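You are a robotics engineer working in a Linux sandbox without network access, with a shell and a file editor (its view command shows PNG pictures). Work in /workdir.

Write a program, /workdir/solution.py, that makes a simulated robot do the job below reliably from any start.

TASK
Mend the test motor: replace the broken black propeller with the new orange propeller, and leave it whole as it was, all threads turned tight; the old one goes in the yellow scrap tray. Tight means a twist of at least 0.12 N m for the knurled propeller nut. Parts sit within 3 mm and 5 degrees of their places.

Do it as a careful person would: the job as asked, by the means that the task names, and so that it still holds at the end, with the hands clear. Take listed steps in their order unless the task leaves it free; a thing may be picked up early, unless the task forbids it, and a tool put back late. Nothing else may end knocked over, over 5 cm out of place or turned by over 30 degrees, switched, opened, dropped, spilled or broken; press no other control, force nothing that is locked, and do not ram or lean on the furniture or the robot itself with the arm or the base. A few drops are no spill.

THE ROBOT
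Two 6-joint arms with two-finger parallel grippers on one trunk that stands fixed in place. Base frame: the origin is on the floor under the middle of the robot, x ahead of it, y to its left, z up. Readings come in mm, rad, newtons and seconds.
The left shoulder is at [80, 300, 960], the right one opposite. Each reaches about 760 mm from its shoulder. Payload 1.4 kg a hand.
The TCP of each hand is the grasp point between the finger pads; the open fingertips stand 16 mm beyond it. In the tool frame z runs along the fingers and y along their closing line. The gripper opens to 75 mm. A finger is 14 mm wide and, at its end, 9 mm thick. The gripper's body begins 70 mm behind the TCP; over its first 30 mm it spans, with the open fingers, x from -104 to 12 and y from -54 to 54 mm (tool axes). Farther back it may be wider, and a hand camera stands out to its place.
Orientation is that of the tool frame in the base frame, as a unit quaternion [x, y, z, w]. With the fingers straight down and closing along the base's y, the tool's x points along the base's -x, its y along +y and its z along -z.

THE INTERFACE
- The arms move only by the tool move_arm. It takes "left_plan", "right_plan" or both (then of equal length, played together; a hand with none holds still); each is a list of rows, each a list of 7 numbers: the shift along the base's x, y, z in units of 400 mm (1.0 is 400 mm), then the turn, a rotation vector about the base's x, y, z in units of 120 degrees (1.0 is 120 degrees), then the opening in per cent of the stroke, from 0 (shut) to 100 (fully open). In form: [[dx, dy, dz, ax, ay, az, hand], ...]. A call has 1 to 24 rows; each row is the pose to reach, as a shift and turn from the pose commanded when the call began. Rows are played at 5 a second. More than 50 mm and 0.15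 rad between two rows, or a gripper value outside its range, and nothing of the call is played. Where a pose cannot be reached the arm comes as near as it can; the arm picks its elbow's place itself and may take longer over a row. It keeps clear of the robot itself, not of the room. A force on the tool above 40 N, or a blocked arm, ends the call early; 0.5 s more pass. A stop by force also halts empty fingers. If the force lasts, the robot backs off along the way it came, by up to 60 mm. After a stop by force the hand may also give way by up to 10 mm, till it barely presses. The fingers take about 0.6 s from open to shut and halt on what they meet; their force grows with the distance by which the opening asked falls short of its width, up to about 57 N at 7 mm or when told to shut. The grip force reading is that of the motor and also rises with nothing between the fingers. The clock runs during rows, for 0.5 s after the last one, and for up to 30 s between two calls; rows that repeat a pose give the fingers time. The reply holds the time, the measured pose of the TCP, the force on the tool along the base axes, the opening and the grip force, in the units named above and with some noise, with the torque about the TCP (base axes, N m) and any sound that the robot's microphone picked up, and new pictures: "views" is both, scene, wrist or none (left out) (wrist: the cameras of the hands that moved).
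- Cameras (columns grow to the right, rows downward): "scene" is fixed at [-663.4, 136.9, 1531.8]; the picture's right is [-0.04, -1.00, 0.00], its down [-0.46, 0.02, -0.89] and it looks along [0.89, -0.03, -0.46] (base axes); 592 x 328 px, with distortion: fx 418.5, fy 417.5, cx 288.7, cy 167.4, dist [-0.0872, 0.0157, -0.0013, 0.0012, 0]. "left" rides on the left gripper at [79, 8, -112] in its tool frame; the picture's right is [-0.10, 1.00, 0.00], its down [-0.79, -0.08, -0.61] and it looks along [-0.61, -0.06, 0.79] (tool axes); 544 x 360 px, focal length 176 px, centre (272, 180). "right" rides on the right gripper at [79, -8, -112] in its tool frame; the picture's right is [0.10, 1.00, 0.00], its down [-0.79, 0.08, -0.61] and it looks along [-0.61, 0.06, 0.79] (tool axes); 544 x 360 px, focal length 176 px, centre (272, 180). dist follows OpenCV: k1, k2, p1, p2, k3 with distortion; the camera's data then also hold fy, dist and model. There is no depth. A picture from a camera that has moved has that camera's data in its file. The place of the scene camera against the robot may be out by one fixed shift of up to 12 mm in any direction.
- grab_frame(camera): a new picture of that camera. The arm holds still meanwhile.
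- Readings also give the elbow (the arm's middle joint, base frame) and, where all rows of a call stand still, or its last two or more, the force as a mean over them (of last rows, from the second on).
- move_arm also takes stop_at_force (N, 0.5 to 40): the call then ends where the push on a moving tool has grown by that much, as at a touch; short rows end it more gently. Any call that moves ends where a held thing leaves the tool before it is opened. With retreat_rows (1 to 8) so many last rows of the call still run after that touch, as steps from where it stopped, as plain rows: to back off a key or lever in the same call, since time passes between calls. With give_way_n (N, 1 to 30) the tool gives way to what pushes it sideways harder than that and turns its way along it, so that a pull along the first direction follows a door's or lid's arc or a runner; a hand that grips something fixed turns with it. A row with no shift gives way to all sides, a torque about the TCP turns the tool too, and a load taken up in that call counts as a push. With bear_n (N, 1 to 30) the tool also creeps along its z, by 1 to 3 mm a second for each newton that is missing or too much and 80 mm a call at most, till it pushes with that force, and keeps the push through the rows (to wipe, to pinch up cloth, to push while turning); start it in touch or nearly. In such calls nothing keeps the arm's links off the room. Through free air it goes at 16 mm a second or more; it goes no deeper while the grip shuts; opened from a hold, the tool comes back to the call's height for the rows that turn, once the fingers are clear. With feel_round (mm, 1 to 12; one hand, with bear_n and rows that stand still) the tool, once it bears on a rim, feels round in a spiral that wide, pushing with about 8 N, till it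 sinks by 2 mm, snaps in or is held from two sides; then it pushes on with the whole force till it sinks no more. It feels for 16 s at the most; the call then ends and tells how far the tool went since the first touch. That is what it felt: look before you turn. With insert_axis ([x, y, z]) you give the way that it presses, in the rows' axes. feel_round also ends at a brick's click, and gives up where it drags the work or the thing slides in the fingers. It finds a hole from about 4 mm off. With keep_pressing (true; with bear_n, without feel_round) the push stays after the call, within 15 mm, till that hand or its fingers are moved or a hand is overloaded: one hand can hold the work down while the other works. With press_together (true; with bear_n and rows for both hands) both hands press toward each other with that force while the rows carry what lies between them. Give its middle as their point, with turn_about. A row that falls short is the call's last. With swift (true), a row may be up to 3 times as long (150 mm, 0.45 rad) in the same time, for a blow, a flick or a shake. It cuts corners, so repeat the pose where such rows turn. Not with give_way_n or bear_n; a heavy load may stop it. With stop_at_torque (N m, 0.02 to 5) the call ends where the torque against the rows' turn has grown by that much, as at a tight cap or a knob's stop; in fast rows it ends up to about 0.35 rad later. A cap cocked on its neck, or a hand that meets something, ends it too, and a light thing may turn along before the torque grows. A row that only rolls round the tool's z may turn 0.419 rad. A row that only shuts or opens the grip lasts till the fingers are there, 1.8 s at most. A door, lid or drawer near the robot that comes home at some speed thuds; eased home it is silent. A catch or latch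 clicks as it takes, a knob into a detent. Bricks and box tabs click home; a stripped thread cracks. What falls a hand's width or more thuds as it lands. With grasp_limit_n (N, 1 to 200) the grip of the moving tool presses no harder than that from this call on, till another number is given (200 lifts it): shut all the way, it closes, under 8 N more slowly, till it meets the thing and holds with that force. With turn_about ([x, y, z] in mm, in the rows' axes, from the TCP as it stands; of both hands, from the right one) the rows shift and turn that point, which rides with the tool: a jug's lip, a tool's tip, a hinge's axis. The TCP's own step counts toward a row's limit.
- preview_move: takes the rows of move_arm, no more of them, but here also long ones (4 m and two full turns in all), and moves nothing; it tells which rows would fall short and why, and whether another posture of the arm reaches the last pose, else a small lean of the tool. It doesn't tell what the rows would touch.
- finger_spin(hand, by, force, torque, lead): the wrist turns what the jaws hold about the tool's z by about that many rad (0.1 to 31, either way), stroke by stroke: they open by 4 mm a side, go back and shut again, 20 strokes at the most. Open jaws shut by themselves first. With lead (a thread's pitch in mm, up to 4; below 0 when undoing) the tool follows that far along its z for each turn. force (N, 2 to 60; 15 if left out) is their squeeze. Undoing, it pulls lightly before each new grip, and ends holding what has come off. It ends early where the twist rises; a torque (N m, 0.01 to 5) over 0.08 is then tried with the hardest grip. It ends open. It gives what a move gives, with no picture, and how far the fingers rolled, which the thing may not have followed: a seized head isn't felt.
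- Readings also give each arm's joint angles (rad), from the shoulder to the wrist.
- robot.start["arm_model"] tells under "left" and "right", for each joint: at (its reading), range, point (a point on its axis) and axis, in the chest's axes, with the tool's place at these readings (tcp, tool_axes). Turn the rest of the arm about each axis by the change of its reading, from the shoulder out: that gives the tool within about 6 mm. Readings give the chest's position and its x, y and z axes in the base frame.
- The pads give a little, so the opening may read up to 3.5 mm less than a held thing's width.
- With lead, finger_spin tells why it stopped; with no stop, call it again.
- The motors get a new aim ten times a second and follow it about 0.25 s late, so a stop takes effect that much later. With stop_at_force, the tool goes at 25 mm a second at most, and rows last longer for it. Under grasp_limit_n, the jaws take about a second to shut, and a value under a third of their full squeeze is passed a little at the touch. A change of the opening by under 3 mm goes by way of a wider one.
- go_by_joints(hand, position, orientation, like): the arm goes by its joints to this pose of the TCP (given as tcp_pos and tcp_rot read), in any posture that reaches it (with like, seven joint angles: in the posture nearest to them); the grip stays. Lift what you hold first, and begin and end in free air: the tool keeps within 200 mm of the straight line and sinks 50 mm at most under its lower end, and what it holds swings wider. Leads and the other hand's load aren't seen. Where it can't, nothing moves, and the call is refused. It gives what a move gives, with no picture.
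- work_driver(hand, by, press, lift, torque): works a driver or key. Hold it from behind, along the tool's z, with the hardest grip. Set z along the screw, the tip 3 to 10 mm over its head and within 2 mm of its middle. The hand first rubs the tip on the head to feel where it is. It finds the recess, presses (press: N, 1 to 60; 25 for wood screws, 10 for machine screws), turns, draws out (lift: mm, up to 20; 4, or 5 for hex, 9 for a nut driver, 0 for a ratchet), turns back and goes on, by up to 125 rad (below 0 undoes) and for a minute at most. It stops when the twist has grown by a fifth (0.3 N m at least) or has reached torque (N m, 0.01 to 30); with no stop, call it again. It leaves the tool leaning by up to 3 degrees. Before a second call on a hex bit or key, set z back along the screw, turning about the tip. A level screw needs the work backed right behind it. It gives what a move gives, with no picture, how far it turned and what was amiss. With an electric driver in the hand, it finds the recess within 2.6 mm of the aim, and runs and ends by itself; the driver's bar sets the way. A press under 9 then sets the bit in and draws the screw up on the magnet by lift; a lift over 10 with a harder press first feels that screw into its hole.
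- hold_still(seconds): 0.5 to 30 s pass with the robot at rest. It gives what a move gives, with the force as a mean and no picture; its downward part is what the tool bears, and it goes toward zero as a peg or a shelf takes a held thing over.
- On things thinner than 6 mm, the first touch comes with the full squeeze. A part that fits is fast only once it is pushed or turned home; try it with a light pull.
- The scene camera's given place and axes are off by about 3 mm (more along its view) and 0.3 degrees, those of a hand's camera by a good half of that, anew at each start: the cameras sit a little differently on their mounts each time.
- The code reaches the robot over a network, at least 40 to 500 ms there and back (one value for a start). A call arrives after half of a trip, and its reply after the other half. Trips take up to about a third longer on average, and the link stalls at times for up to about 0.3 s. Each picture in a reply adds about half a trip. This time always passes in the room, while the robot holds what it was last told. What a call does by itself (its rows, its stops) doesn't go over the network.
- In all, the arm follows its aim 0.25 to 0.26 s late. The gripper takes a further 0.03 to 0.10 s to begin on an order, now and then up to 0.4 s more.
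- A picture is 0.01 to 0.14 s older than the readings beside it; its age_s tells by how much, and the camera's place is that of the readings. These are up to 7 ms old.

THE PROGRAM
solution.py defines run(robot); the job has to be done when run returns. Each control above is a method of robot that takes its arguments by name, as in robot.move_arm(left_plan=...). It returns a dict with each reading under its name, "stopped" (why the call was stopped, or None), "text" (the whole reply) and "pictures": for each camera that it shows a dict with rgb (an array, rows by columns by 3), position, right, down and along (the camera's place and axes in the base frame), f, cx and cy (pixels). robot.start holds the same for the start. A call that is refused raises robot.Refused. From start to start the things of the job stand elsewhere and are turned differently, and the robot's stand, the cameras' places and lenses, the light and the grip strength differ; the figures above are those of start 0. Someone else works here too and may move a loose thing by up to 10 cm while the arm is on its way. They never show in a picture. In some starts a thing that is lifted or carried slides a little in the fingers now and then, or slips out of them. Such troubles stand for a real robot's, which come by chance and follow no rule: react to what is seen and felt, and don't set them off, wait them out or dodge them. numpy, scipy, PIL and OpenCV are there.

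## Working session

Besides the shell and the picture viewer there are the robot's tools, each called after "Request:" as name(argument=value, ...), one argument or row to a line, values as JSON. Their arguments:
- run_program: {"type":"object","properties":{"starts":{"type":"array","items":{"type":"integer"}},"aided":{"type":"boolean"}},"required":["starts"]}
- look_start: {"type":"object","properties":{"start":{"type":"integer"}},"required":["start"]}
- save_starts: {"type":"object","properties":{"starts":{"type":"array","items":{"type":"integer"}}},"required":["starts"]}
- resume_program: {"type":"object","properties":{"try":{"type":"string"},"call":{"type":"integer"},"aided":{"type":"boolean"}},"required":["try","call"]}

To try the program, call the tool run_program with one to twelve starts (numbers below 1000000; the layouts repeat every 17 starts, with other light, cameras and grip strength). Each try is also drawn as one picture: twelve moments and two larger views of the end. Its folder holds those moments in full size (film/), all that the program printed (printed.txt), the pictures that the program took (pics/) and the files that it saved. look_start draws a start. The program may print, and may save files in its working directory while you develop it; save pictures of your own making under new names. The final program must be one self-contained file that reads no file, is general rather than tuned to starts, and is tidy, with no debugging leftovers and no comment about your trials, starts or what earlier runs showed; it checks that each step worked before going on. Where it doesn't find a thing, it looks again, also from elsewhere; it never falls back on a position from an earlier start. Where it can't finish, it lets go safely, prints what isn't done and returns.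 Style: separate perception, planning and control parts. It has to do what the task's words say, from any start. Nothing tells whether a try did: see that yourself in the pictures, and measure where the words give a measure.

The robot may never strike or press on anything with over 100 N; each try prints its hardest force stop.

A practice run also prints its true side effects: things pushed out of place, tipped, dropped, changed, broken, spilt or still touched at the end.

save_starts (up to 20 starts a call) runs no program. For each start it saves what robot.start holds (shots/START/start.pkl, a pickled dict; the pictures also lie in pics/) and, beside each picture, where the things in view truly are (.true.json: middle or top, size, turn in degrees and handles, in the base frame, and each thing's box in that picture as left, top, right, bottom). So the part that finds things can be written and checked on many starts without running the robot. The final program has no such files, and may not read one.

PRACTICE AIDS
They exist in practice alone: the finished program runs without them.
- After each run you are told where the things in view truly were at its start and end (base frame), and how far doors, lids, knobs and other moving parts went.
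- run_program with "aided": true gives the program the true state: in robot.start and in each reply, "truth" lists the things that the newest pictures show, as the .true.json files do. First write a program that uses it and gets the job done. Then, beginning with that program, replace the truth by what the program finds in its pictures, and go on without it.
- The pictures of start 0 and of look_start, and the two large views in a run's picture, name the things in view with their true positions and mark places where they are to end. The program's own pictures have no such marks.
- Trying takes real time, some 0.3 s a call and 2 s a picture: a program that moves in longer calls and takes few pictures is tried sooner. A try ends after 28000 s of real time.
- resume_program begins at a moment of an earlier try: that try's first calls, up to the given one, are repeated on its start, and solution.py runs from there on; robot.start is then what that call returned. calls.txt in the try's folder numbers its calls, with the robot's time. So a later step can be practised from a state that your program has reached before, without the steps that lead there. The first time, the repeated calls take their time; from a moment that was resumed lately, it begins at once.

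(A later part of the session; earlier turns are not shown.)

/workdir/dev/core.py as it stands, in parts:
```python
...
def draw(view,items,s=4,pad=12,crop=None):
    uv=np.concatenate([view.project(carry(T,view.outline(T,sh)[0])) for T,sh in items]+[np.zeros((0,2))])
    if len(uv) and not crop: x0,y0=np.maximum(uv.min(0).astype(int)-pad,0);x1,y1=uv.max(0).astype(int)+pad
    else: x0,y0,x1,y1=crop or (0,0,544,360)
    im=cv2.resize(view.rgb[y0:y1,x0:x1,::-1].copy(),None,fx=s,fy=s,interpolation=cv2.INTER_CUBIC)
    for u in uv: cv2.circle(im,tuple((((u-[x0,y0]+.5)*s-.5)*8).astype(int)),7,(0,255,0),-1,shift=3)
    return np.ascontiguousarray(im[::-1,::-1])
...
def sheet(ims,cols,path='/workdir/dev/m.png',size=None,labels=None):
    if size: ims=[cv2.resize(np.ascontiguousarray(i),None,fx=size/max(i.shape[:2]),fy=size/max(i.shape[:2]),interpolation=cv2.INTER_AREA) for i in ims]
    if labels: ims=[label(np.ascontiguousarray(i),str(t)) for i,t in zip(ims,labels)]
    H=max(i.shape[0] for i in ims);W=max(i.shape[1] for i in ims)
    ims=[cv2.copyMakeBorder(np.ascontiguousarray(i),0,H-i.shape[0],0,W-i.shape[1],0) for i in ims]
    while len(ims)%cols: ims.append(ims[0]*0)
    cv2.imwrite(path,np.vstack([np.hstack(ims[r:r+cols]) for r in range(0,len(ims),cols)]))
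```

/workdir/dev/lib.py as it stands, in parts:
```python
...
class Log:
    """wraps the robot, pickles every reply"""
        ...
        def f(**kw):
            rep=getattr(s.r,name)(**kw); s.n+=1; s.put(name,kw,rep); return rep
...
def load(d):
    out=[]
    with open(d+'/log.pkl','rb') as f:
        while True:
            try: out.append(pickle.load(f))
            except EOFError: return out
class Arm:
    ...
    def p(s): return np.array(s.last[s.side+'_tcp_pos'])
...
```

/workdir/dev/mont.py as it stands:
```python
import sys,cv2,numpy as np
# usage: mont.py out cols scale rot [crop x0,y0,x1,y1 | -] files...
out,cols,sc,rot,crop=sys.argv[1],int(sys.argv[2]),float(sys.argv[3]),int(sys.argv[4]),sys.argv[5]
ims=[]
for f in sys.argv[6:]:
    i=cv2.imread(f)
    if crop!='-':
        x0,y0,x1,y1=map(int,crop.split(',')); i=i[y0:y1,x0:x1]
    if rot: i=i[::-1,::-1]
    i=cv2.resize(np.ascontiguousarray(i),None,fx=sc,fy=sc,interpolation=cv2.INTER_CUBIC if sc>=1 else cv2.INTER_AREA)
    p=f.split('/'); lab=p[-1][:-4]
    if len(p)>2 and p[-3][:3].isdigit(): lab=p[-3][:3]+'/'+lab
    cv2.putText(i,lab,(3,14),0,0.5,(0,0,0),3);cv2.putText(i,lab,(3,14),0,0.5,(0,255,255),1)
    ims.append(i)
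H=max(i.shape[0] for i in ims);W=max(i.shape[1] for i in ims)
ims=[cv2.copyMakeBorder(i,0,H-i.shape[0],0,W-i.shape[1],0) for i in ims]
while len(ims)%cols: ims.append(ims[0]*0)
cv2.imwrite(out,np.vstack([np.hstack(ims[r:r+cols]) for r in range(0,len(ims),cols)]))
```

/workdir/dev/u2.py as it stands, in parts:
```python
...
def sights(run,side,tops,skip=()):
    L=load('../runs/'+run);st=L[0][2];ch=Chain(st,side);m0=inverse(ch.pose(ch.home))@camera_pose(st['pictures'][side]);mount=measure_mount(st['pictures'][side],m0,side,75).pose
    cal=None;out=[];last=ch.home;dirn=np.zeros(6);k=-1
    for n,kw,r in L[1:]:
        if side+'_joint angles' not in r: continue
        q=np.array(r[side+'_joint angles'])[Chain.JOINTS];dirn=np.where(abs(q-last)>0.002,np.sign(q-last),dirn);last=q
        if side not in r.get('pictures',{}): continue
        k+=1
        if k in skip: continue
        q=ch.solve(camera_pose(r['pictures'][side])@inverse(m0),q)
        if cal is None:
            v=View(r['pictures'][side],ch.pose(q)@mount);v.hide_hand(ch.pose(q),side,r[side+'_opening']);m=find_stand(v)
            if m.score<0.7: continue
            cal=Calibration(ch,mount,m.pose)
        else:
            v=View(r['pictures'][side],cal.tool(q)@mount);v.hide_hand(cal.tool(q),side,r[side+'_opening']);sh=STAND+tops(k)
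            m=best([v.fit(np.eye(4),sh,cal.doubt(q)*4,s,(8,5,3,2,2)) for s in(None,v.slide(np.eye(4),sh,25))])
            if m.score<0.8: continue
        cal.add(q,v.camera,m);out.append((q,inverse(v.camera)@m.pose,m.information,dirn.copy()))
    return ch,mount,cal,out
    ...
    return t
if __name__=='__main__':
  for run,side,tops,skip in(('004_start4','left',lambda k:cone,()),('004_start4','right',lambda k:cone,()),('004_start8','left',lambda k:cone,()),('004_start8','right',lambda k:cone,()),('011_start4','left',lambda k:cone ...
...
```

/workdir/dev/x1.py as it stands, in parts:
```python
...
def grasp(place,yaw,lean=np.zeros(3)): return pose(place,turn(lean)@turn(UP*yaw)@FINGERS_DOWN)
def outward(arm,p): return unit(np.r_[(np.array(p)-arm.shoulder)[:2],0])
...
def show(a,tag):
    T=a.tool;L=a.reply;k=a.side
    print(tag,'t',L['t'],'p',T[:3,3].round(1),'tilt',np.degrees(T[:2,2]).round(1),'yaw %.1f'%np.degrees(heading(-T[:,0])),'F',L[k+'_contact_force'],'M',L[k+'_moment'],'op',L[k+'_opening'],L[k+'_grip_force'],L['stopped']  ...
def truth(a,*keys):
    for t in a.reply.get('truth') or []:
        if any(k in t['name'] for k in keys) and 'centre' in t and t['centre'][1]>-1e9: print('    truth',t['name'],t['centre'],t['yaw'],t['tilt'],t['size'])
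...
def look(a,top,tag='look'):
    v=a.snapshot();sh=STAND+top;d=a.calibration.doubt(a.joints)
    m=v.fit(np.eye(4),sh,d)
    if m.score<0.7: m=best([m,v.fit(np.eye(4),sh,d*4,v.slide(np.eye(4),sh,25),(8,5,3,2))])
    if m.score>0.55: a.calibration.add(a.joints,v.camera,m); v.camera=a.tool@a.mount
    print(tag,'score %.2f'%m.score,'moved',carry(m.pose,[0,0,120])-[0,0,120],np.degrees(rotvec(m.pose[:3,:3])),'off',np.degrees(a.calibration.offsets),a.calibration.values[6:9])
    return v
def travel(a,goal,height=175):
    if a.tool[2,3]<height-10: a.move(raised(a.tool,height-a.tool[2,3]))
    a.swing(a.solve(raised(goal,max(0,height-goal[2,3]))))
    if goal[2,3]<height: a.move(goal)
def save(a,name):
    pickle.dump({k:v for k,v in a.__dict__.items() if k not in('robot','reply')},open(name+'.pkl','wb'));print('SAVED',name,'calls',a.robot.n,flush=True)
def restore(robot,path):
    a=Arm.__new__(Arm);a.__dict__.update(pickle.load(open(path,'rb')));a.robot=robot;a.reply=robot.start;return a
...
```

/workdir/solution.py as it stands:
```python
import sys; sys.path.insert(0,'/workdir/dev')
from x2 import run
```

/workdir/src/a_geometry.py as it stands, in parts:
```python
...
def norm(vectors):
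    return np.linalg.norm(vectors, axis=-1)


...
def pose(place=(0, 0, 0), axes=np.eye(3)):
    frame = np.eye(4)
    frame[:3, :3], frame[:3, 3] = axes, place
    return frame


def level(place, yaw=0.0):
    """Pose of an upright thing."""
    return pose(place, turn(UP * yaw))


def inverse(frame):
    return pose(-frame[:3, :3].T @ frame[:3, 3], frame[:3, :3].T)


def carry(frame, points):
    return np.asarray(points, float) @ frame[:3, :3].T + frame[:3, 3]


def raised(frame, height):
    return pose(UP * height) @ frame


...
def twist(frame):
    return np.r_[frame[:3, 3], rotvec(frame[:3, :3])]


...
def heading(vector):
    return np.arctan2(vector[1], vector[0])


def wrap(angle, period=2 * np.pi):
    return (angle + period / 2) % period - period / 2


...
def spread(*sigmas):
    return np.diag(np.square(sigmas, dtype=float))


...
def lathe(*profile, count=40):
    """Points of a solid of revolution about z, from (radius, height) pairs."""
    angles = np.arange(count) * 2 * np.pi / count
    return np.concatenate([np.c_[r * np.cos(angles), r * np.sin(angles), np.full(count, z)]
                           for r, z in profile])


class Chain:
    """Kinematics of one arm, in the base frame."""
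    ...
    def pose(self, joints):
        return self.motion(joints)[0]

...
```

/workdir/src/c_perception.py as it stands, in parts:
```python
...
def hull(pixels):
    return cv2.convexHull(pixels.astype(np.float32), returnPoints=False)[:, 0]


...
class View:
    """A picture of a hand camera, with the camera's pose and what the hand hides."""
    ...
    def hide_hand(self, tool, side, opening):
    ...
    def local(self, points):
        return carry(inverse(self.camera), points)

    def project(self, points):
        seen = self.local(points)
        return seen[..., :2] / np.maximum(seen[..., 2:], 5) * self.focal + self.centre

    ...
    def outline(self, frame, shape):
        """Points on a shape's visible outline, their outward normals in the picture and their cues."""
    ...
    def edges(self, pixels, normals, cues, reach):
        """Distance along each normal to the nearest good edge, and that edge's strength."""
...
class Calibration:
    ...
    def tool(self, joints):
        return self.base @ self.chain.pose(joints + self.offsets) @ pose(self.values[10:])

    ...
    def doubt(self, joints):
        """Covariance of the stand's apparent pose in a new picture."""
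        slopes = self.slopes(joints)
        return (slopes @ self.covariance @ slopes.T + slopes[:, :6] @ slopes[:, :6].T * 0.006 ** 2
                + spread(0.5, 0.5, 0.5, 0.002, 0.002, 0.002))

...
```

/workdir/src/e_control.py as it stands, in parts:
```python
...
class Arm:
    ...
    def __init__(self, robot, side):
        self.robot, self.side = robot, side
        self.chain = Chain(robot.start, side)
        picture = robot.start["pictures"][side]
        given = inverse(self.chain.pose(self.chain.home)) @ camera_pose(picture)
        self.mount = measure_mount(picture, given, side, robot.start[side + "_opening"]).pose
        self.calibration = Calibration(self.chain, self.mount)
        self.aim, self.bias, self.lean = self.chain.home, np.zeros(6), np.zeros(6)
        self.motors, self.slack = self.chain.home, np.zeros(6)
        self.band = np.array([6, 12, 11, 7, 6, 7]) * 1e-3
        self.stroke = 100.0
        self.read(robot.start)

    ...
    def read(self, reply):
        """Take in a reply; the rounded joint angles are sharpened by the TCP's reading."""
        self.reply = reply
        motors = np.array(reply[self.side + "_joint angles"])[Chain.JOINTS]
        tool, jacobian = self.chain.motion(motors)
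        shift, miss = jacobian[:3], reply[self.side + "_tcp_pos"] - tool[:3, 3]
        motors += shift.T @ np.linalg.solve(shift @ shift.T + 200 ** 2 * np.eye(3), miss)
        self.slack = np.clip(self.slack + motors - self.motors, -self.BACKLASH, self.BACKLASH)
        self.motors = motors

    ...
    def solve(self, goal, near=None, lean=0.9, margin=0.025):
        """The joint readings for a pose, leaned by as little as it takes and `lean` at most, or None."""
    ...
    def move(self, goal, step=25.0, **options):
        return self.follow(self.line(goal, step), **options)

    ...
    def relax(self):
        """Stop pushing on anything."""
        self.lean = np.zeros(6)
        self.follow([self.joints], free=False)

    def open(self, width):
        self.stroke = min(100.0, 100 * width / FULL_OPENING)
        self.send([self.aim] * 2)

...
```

View /workdir/dev/m.png

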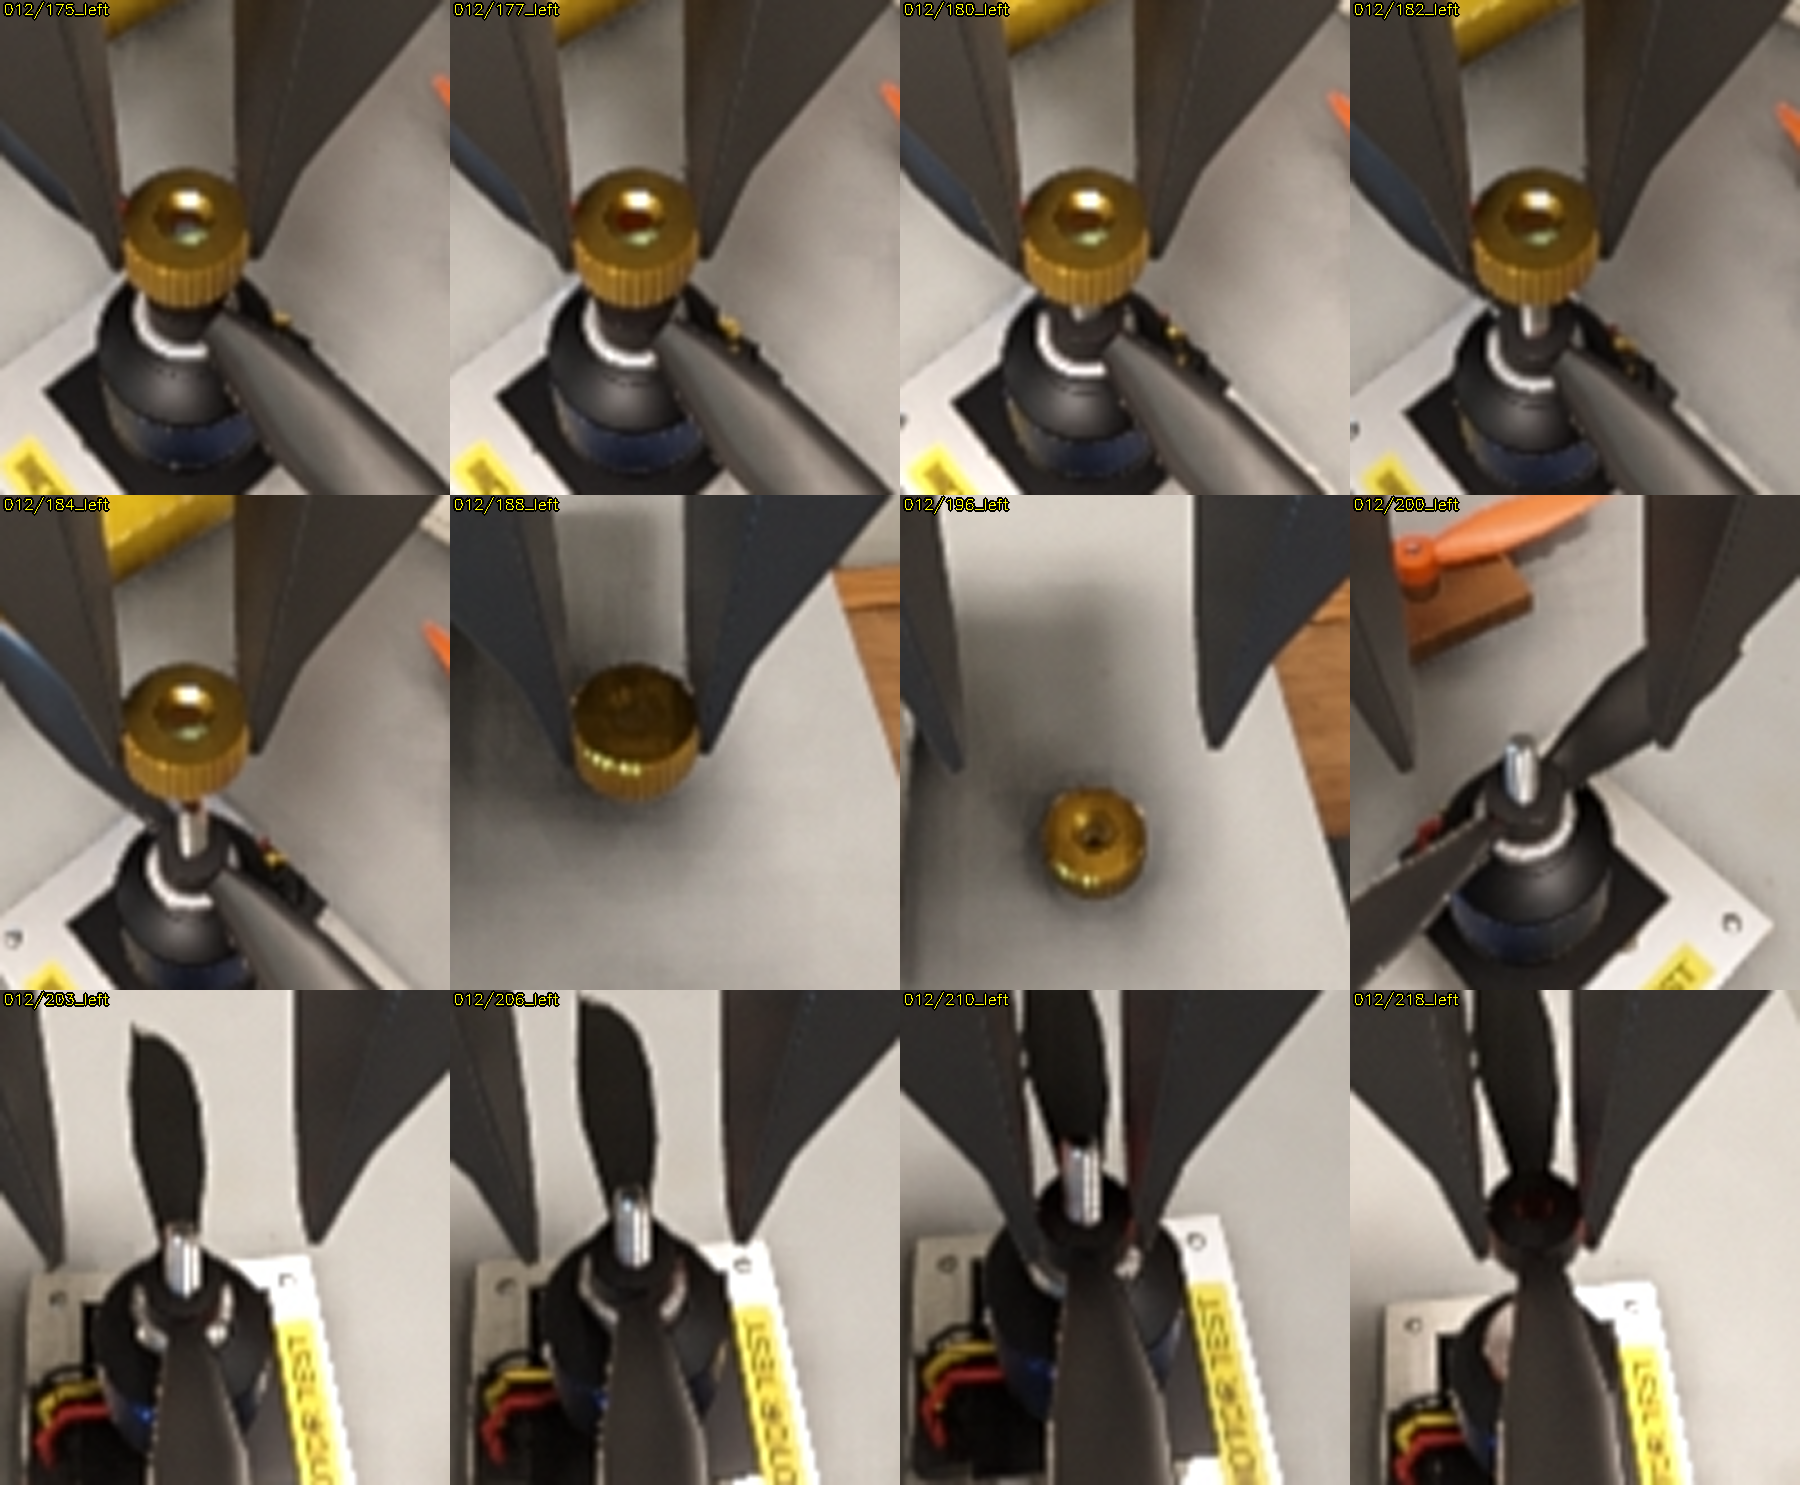

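```bash
cat > /workdir/dev/x3.py <<'E'
from x1 import *
SHAFT=[Piece(lathe((3,98),(3,127)))]
def which(robot): return (4,np.array([136,-63,0.]),-103) if robot.start['left_tcp_pos'][1]<150 else (14,np.array([184,-19,0.]),-85)
def run(robot):
  with open('out.txt','w') as f, contextlib.redirect_stdout(f):
    n,P,yaw=which(robot);robot=Log(robot);a=restore(robot,f'/workdir/runs/012_start{n}/s4.pkl');sg=1 if a.side=='left' else -1;y0=heading(a.outward([0,0,0]))
    g=grasp([35,205,24],0)
    travel(a,raised(g,60));show(a,'over tray');look(a,[]);a.move(raised(g,12));show(a,'in tray');look(a,[]);truth(a,'black prop');a.move(g,4,free=False);show(a,'down');a.relax();a.open(34);a.move(raised(g,70));look(a,[]);truth(a,'black prop');a.open(75)
    for d in(-1,0,1):
        travel(a,grasp([0,0,155],y0+d));look(a,SHAFT)
    y1=heading(a.outward(P))
    for d,z,back in((0,120,20),(0.9,100,10),(-0.9,100,10),(0,70,10)):
        g=grasp(P+[0,0,z]-back*a.outward(P),y1+d)
        if z==120: travel(a,g)
        else: a.move(g)
        show(a,'view');look(a,SHAFT);truth(a,'orange prop')
    yw=np.radians(yaw);yw=y1+wrap(yw-y1,np.pi);g=grasp(P+[0,0,75],yw);a.move(g);show(a,'view');look(a,SHAFT);a.move(raised(g,-15));look(a,SHAFT);save(a,'s5')
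E
cd /workdir; sed -i 's/x2/x3/' solution.py; python3 -c "import solution"; tail -3 runs/012_start4/calls.txt | cut -c1-200; grep -c . runs/012_start4/calls.txt;  tail -1 runs/012_start14/calls.txt | cut -c1-200
```

```text
179 390.0 s move_arm
180 392.2 s move_arm
181 393.1 s move_arm
181
183 372.4 s move_arm
```

Request:
resume_program(
  try="012_start4",
  call=181,
  aided=true,
)

```text
start 4: the program ran to its end; ended at 463 s after 38 calls; force stops 0; side effects: none; picture: runs/013_start4/film.png
truly, at the start (base frame, mm): orange propeller middle [536.0, -23.0, 771.0], turned -103.0 degrees; red nose cone middle [400.0, 40.0, 871.0], turned -90.0 degrees; broken black propeller middle [400.0, 50.0, 843.0], turned -90.0 degrees; scrap tray top [450.0, 250.0, 744.0], turned -90.0 degrees; plywood deck middle [375.0, -370.0, 781.0], turned -90.0 degrees; yellow scrap tray middle [450.0, 250.0, 755.0], turned -90.0 degrees; green servo middle [505.0, -300.0, 763.0], turned -88.0 degrees; yellow servo middle [505.0, -240.0, 763.0], turned -93.0 degrees; red servo middle [505.0, -360.0, 763.0], turned -86.0 degrees; white servo horn middle [590.0, -300.0, 757.0], turned -90.0 degrees; white servo horn middle [590.0, -245.0, 757.0], turned -90.0 degrees; white servo horn middle [590.0, -355.0, 757.0], turned -90.0 degrees; horn holder middle [590.0, -300.0, 748.0], turned -90.0 degrees; black clamp strap middle [545.0, -460.0, 747.0], turned -87.0 degrees; grey receiver middle [410.0, -545.0, 752.0], turned -94.0 degrees; blue radio battery middle [340.0, -545.0, 752.0], turned -85.0 degrees
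truly, at the end (base frame, mm): orange propeller middle [536.0, -23.0, 771.0], turned -103.0 degrees; knurled propeller nut middle [305.0, 71.0, 746.0], turned 128.0 degrees; red nose cone middle [304.0, 142.0, 761.0], turned -107.0 degrees; broken black propeller middle [423.0, 245.0, 749.0], turned -2.0 degrees; propeller holder middle [536.0, -23.0, 759.0], turned -103.0 degrees; plywood deck middle [375.0, -370.0, 781.0], turned -90.0 degrees; green servo middle [505.0, -300.0, 763.0], turned -88.0 degrees; red servo middle [505.0, -360.0, 763.0], turned -86.0 degrees; yellow servo middle [505.0, -240.0, 763.0], turned -93.0 degrees; propeller leaflet middle [730.0, 91.0, 873.0], turned -88.0 degrees; white servo horn middle [590.0, -245.0, 757.0], turned -90.0 degrees; white servo horn middle [590.0, -300.0, 757.0], turned -90.0 degrees; white servo horn middle [590.0, -355.0, 757.0], turned -90.0 degrees; horn holder middle [590.0, -300.0, 748.0], turned -90.0 degrees; black clamp strap middle [545.0, -460.0, 747.0], turned -87.0 degrees; yellow scrap tray middle [450.0, 250.0, 755.0], turned -90.0 degrees
```

```bash
cd /workdir; d=$(ls -d runs/* | tail -1); echo $d; cut -c1-150 $d/out.txt;  python3 dev/mont.py dev/m.png 3 1.5 1 80,30,464,270 $(ls $d/pics/*_left.png | tail -12)
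```

```text
runs/013_start4
over tray t 396.9 p [ 36.2 205.8  86.1] tilt [ 0. -0.] yaw 0.0 F [0.3, 0.1, 1.3] M [0.04, 0.03, -0.02] op 17.0 16.4  
look score 0.84 moved [ 1.05  1.73 -3.28] [0.14 0.16 0.11] off [ 0.19 -0.99  0.3   1.47  4.19 -1.44] [398.92  52.3  746.1 ]
in tray t 399.9 p [ 36.  204.8  36.1] tilt [ 0.  -0.1] yaw 0.2 F [-0.7, -0.6, -0.8] M [0.01, 0.0, 0.0] op 17.0 16.5  
look score 0.82 moved [ 1.49 -0.56 -1.23] [-0.11  0.31  0.22] off [ 0.18 -0.97  0.51  1.    4.2  -1.71] [399.4   52.28 744.1 ]
    truth broken black propeller [424.0, 246.0, 765.0] -2.0 1 [184.0, 19.0, 11.0]
down t 403.1 p [ 34.6 204.6  23.6] tilt [-0.3 -0.1] yaw 0.2 F [-1.1, 0.5, 1.3] M [-0.03, 0.02, -0.03] op 17.0 17.2  
look score 0.85 moved [-1.36 -0.48  0.61] [-0.09 -0.08 -0.23] off [ 0.18 -0.79  0.25  1.17  4.24 -1.47] [399.51  51.55 744.69]
    truth broken black propeller [423.0, 245.0, 749.0] -2.0 0 [184.0, 19.0, 11.0]
look score 0.99 moved [ 0.21 -1.49  1.92] [-0.33 -0.22 -0.09] off [ 0.18 -0.53  0.15  1.37  4.37 -1.53] [399.48  51.01 745.24]
look score 1.00 moved [ 0.    0.22 -0.  ] [0.03 0.   0.12] off [ 0.18 -0.52  0.11  1.37  4.38 -1.54] [399.81  51.15 745.17]
look score 1.00 moved [-0.83 -0.3  -1.13] [0.1  0.17 0.06] off [ 0.17 -0.7   0.07  1.43  4.41 -1.62] [399.54  50.96 745.6 ]
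view t 438.3 p [117.5 -51.2 118.2] tilt [ 17.8 -12.1] yaw -34.3 F [4.6, -2.7, -0.5] M [0.02, 0.02, 0.06] op 74.9 0.0  
look score 1.00 moved [ 0.35 -2.31  1.69] [-0.36 -0.24 -0.05] off [ 0.15 -0.24 -0.25  1.57  4.41 -2.04] [399.96  49.99 746.43]
    truth orange propeller [536.0, -23.0, 771.0] -103.0 0 [203.0, 19.0, 11.0]
view t 442.6 p [129.1 -57.9 101. ] tilt [ 15.2 -10.1] yaw 18.6 F [-4.9, 1.7, -0.5] M [0.01, -0.03, -0.02] op 74.9 0.0  
look score 1.00 moved [ 0.1   2.02 -0.92] [-0.33  0.24  0.  ] off [ 0.16 -0.62 -0.09  1.72  4.51 -1.87] [399.64  51.11 746.68]
    truth orange propeller [536.0, -23.0, 771.0] -103.0 0 [203.0, 19.0, 11.0]
view t 449.4 p [126.6 -57.5  99.3] tilt [ 14.7 -10.3] yaw -87.1 F [-3.3, 3.4, 0.4] M [-0.05, 0.0, 0.01] op 74.9 0.1  
look score 1.00 moved [-0.37 -0.77  2.27] [ 0.1  -0.07 -0.04] off [ 0.16 -0.17 -0.07  1.31  4.43 -1.92] [399.76  50.39 744.18]
    truth orange propeller [536.0, -23.0, 771.0] -103.0 0 [203.0, 19.0, 11.0]
view t 453.8 p [125.1 -55.3  66.6] tilt [14.4 -9.5] yaw -34.1 F [-4.8, 2.1, 0.2] M [-0.01, -0.06, -0.03] op 74.9 0.1  
look score 0.00 moved [0. 0. 0.] [0. 0. 0.] off [ 0.16 -0.17 -0.07  1.31  4.43 -1.92] [399.76  50.39 744.18]
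    truth orange propeller [536.0, -23.0, 771.0] -103.0 0 [203.0, 19.0, 11.0]
view t 458.8 p [134.1 -62.3  63.6] tilt [13.8 -9.3] yaw -103.9 F [3.0, -3.0, -0.4] M [-0.03, -0.02, 0.01] op 74.9 0.1  
look score 0.95 moved [-0.34 -0.95  0.54] [ 0.02 -0.17  0.28] off [ 0.15  0.01 -0.2   1.27  4.33 -2.12] [399.88  50.06 743.85]
look score 0.93 moved [-0.46 -0.97  0.25] [ 0.15 -0.12  0.13] off [ 0.15  0.05 -0.21  1.24  4.25 -2.21] [399.63  49.82 743.84]
SAVED s5 calls 38
```

View /workdir/dev/m.png

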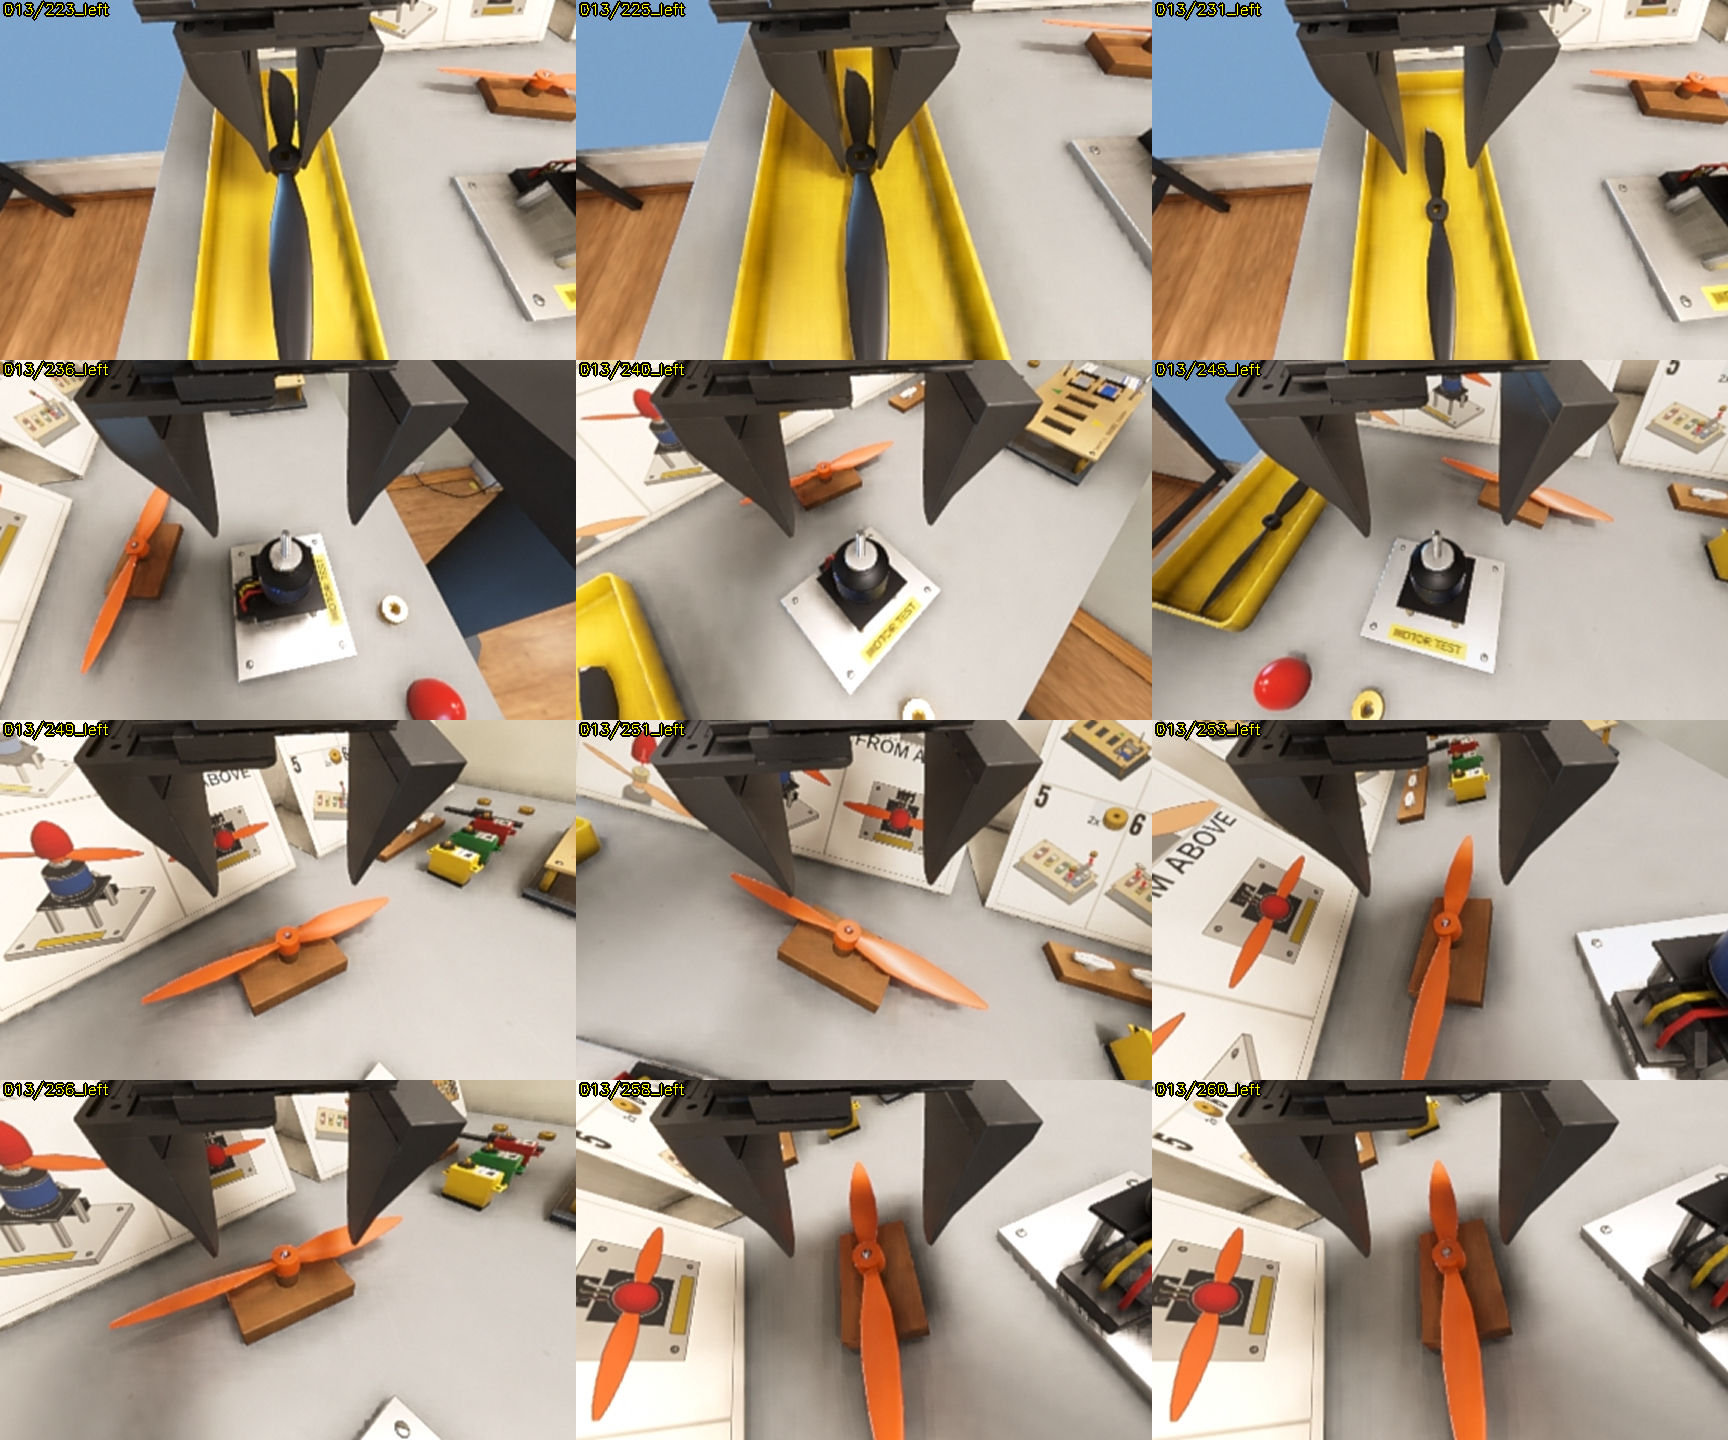

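```bash
cd /workdir/dev; cat > u3.py <<'E'
from core import *
import io,contextlib
def views(run,side,state,first=0):
    """replays the calibration over a logged run; returns views in the stand frame"""
    L=load('../runs/'+run);S=pickle.load(open(state,'rb'));cal=S['calibration'];ch=cal.chain;out=[]
    for i,(n,kw,r) in enumerate(L):
        if i<max(first,1) or side not in r.get('pictures',{}): continue
        q=np.array(r[side+'_joint angles'])[Chain.JOINTS];v=View(r['pictures'][side],cal.tool(q)@cal.mount);v.hide_hand(cal.tool(q),side,r[side+'_opening'])
        sh=STAND+[Piece(lathe((10,90),(3,128)))];m=v.fit(np.eye(4),sh,cal.doubt(q)*4)
        if m.score>0.7: cal.add(q,v.camera,m);v.camera=cal.tool(q)@cal.mount
        v.tool=cal.tool(q);v.i=i;v.q=q;out.append(v)
    return out
def sdist(v,T,pts,goal):
    uv=v.project(carry(T,pts));a=uv[hull(uv)];e=np.roll(a,-1,0)-a;n=np.c_[e[:,1],-e[:,0]]/np.linalg.norm(e,axis=1)[:,None]
    return ((goal[:,None]-a)*n).sum(2).max(1)
def learn(items,make,D0,sd,rounds=8):
    """items: dicts v,T0,cov,kind"""
    D=dict(D0);keys=list(D);sd=np.array([sd(k) for k in keys])
    for rnd in range(rounds):
        A=np.diag(sd**-2.);b=np.array([D0[k]-D[k] for k in keys])/sd**2
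        for s in items:
            v=s['v'];sh=make(D,s['kind']);m=v.fit(s['T0'],sh,s['cov'],s.get('T'),(6,4,3,2) if rnd<2 else (3,2));T=s['T']=m.pose;s['sc']=m.score
            P,N,C=v.outline(T,sh)
            if len(P)<8: continue
            uv=v.project(carry(T,P));d,g=v.edges(uv,N,C,3 if rnd<3 else 2);goal=uv+d[:,None]*N
            K=np.argmin([np.abs(sdist(v,T,p.points,uv))+(0 if p.cue else 99) for p in sh],axis=0);Jd=np.zeros((len(d),len(keys)))
            for j,key in enumerate(keys):
                s2=make({**D,key:D[key]+0.02*sd[j]},s['kind'])
                for k in set(K):
                    if not np.array_equal(sh[k].points,s2[k].points): mm=K==k;Jd[mm,j]=(sdist(v,T,sh[k].points,goal[mm])-sdist(v,T,s2[k].points,goal[mm]))/(0.02*sd[j])
            Y=v.local(carry(T,P));G=np.c_[N,-(N*Y[:,:2]).sum(1)/Y[:,2]]*v.focal/Y[:,2:]@v.camera[:3,:3].T@T[:3,:3];Jm=np.c_[G,np.cross(P,G)];w=np.clip((g-5)/15,0,1)/(1+(d/.7)**2)
            pr=np.linalg.inv(s['cov']);Hi=np.linalg.inv(Jm.T@(Jm*w[:,None])+pr);B=Jm.T@(Jd*w[:,None])
            A+=Jd.T@(Jd*w[:,None])-B.T@Hi@B;b+=Jd.T@(w*d)-B.T@Hi@(Jm.T@(w*d)-pr@twist(inverse(s['T0'])@T))
        x=np.linalg.solve(A,b);D={k:D[k]+dd for k,dd in zip(keys,x)}
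    print(' '.join('%s=%.2f(%.2f)'%(k,D[k],e) for k,e in zip(keys,np.sqrt(np.diag(np.linalg.inv(A))))));print('scores',np.array([s['sc'] for s in items]))
    for s in items: print('   ',s['kind'],twist(inverse(s['T0'])@s['T'])*[1,1,1,57,57,57])
    return D
if __name__=='__main__':
    V=views('013_start4','left','../runs/012_start4/s4.pkl');print(len(V))
    R=[9,16,28,42,58,74,88,97,101]
    D0=dict(hr=8.5,zc=5.5,L=101.3,**{f'c{r}':c for r,c in zip(R,[3.5,5.5,8.5,9.5,9,7.5,5,3,1])},a0=0.6,a1=0.35,a2=0.2,sw=0.)
    def make(D,kind):
        cue='dark' if kind=='black' else 'orange';pts=[]
        for r in R:
            a=np.interp(r,[9,45,101],[D['a0'],D['a1'],D['a2']]);c=D[f'c{r}'];x=D['L'] if r==101 else r
            pts+=[(x,s*c*np.cos(a)+D['sw']*r/100,D['zc']+s*c*np.sin(a)) for s in(-1,1)]
        b=np.array(pts)
        return [Piece(b,cue),Piece(b*[-1,-1,1],cue if kind!='black' else None),Piece(lathe((D['hr'],0),(D['hr'],11)),cue)]+[Piece(box(s*7,s*11,-3,3,3,8)) for s in(-1,1)]
    for sg in(1,-1):
        items=[dict(v=v,kind='orange',T0=level([136,-63,26],np.radians(-103)),cov=spread(2,2,1,.01,.01,.01)) for v in V[3:]]
        items+=[dict(v=V[2],kind='black',T0=level([33,204.5,4],np.radians(178)),cov=spread(2,2,1.5,.01,.01,.03))]
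        items+=[dict(v=V[1],kind='black',T0=V[1].tool@pose([0,0,17])@pose(axes=np.diag([1,-1,-1.])),cov=spread(2,2,1.5,.02,.02,.03))]
        D=learn(items,make,{**D0,**{k:D0[k]*sg for k in('a0','a1','a2')}},lambda k:0.3 if k[0]=='a' else 2)
        sheet([draw(s['v'],[(s['T'],make(D,s['kind']))]) for s in items[3:]],4,size=460,path=f'm{sg}.png')
E
python3 u3.py
```

```text
12
hr=8.85(0.10) zc=5.34(0.23) L=102.47(0.49) c9=4.91(0.27) c16=5.50(2.00) c28=8.95(0.16) c42=10.15(0.14) c58=9.86(0.12) c74=8.20(0.12) c88=5.87(0.13) c97=3.79(0.17) c101=1.99(0.38) a0=0.53(0.04) a1=0.32(0.02) a2=0.20(0.03) sw=-0.22(0.36)
scores [0.98 0.95 1.   0.99 0.97 0.93 0.94 0.96 0.96 0.94 0.94]
    orange [ 0.66  0.82  0.26  0.12  0.14 -0.17]
    orange [ 0.58  1.22  0.49  0.09 -0.07 -0.02]
    orange [ 0.47  0.99  0.44  0.08 -0.03 -0.01]
    orange [ 3.57  4.13  2.75  0.58 -0.17 -0.05]
    orange [ 0.41  1.16  1.18  0.15 -0.08  0.01]
    orange [ 2.64 -1.08 -2.28 -0.46  0.43 -0.17]
    orange [ 1.53  0.84 -1.82 -0.18  0.04  0.35]
    orange [ 0.24  1.35  0.84  0.23  0.28 -0.13]
    orange [ 0.13  1.37  0.94  0.22  0.31 -0.06]
    black [-0.51 -0.9   0.03  0.05  0.02 -0.12]
    black [ 0.15  0.01 -0.82  0.48  0.47 -2.21]
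hr=8.84(0.10) zc=5.33(0.23) L=102.34(0.46) c9=4.79(0.58) c16=6.31(0.22) c28=8.91(0.17) c42=10.16(0.14) c58=9.87(0.12) c74=8.19(0.11) c88=5.86(0.13) c97=3.75(0.17) c101=2.01(0.39) a0=0.50(0.05) a1=0.32(0.02) a2=0.19(0.03) sw=-0.22(0.35)
scores [0.98 0.95 1.   0.99 0.97 0.92 0.95 0.96 0.95 0.96 0.93]
    orange [ 0.53  0.83  0.21  0.1   0.14 -0.17]
    orange [ 0.53  1.23  0.51  0.09 -0.06 -0.03]
    orange [ 0.54  0.96  0.46  0.08 -0.03 -0.01]
    orange [ 3.53  4.09  2.79  0.56 -0.16 -0.05]
    orange [ 0.47  1.13  1.2   0.12 -0.14 -0.01]
    orange [ 2.61 -1.08 -2.28 -0.48  0.4  -0.16]
    orange [ 1.51  0.87 -1.87 -0.22  0.03  0.34]
    orange [ 0.21  1.34  0.82  0.21  0.26 -0.13]
    orange [ 0.08  1.35  0.96  0.2   0.26 -0.07]
    black [-0.62 -0.87  0.11  0.05  0.01 -0.13]
    black [ 0.22  0.03 -0.81  0.49  0.47 -2.21]
```

```bash
cd /workdir/dev; cat > u4.py <<'E'
from u3 import *
V=views('013_start4','left','../runs/012_start4/s4.pkl');W=views('012_start4','left','../runs/012_start4/s3.pkl',140);X=views('012_start14','right','../runs/012_start14/s3.pkl',145);print([v.i for v in W],[v.i for v in X])
def make(D,kind):
    sh=STAND+[Piece(lathe((D['rf'],D['z0']),(D['rf'],98)),'bright')]
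    if kind=='prop': sh+=[Piece(lathe((9,98),(9,109))),Piece(box(-10,10,-100,100,101,107))]
    return sh+[Piece(lathe((D['rs'],98 if kind=='bare' else 109),(D['rs'],D['zt']-1),(D['rs']-1,D['zt'])),'bright')]
items=[dict(v=v,kind='bare',T0=np.eye(4),cov=spread(1,1,1,.005,.005,.005)) for v in V[3:6]]+[dict(v=v,kind='prop',T0=np.eye(4),cov=spread(1,1,1,.005,.005,.005)) for v in W[-5:-2]+X[-5:-2]]
D=learn(items,make,dict(rf=11.5,z0=95,rs=3,zt=127),lambda k:2)
ims=[draw(s['v'],[(s['T'],make(D,s['kind']))],s=5) for s in items[:6]]
def make(D,kind): return [Piece(lathe((D['r']-D['c'],0),(D['r'],D['c']),(D['r'],D['h']-D['c']),(D['r']-D['c'],D['h'])),'yellow')]
items=[dict(v=v,kind='table',T0=level([-95,31,0]),cov=spread(2,2,.7,.005,.005,.005)) for v in [W[-6],V[3],V[5]]]+[dict(v=v,kind='table',T0=level([-95,-32,0]),cov=spread(2,2,.7,.005,.005,.005)) for v in [X[-6]]]
items+=[dict(v=v,kind='hand',T0=level(carry(v.tool,[0,0,17.5])),cov=spread(2,2,1.,.01,.01,.01)) for v in W[1:7]+X[1:7]]
D=learn(items,make,dict(r=11.6,h=12,c=.8),lambda k:1)
ims+=[draw(s['v'],[(s['T'],make(D,s['kind']))],s=8) for s in items[:6]+items[-2:]]
def make(D,kind):
    a=np.linspace(0,np.pi/2,5);ring=lambda l,w,z:np.array([(sx*(l-D['c']+D['c']*np.cos(t)),sy*(w-D['c']+D['c']*np.sin(t)),z) for sx in(-1,1) for sy in(-1,1) for t in a])
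    return [Piece(np.r_[ring(D['l'],D['w'],30),ring(D['l0'],D['w0'],0)],'yellow')]
items=[dict(v=v,kind='tray',T0=level([50,210,0]),cov=spread(2,2,2,.01,.01,.01)) for v in [V[0],V[2],V[4],V[5]]+W[-5:-4]+X[-5:-4]]
D=learn(items,make,dict(l=125,w=50,l0=125,w0=50,c=8),lambda k:3)
ims+=[draw(s['v'],[(s['T'],make(D,s['kind']))],s=2) for s in items[:4]]
sheet(ims,6,size=300)
E
python3 u4.py
```

```text
[142, 144, 146, 148, 150, 154, 161, 165, 167, 170, 174, 181] [147, 149, 151, 153, 155, 158, 164, 168, 170, 173, 176, 183]
rf=11.32(0.17) z0=97.57(0.91) rs=3.17(0.11) zt=128.00(0.63)
scores [0.92 0.95 0.96 0.95 0.98 0.98 0.94 0.98 0.98]
    bare [ 0.   -0.05  0.   -0.02 -0.07 -0.03]
    bare [-0.01  0.06  0.27 -0.06  0.17  0.06]
    bare [-0.07 -0.02  0.09  0.02  0.08  0.03]
    prop [-0.    0.   -0.05 -0.1   0.12  0.08]
    prop [ 0.03  0.04  0.45  0.02 -0.07 -0.06]
    prop [-0.    0.01  0.3  -0.02 -0.06 -0.02]
    prop [ 0.03 -0.04 -0.37 -0.04  0.09 -0.04]
    prop [-0.03  0.1   0.05 -0.04  0.12  0.06]
    prop [-0.03  0.03  0.13 -0.02  0.07  0.02]
r=11.47(0.15) h=11.44(0.81) c=0.84(0.51)
scores [0.84 0.41 0.97 0.7  1.   1.   1.   1.   1.   0.   1.   1.   1.   0.83 1.   0.  ]
    table [-0.05 -0.54 -0.19 -0.    0.   -0.  ]
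    table [ 0.32  0.6  -0.02 -0.   -0.    0.  ]
    table [-1.04  0.4   0.16 -0.01 -0.01 -0.  ]
    table [-0.54  0.42 -0.18  0.   -0.    0.  ]
    hand [-0.52 -0.91  0.25  0.03 -0.03  0.  ]
    hand [-0.48 -0.87  0.23  0.03 -0.02  0.  ]
    hand [-0.5  -0.68  0.15  0.02 -0.02  0.  ]
    hand [-0.44 -0.61  0.13  0.01 -0.02 -0.  ]
    hand [ 0.12  0.66  0.13 -0.01  0.    0.  ]
    hand [0. 0. 0. 0. 0. 0.]
    hand [ 0.62 -0.93 -0.13  0.02  0.01 -0.  ]
    hand [ 0.58 -0.6  -0.34 -0.   -0.01 -0.01]
    hand [ 0.65 -0.4  -0.38 -0.02 -0.   -0.  ]
    hand [ 0.41 -0.16 -0.27 -0.02 -0.01 -0.01]
    hand [ 0.05 -0.59 -0.25 -0.01  0.   -0.  ]
    hand [0. 0. 0. 0. 0. 0.]
l=125.64(0.63) w=49.63(0.25) l0=125.26(0.72) w0=45.45(0.37) c=10.29(0.70)
scores [0.98 1.   0.98 0.99 0.98 0.94]
    tray [ 0.48 -0.74  0.01 -0.01  0.82 -0.43]
    tray [ 0.73 -0.07  1.23  0.08  0.8  -0.53]
    tray [-1.86 -1.48  1.71  0.19  0.24  0.01]
    tray [-0.04  0.94 -1.15 -0.37  0.45 -0.03]
    tray [-0.02 -0.52  0.    0.06 -0.05 -0.03]
    tray [ 0.54  2.02 -0.89 -0.74 -0.   -0.23]
```

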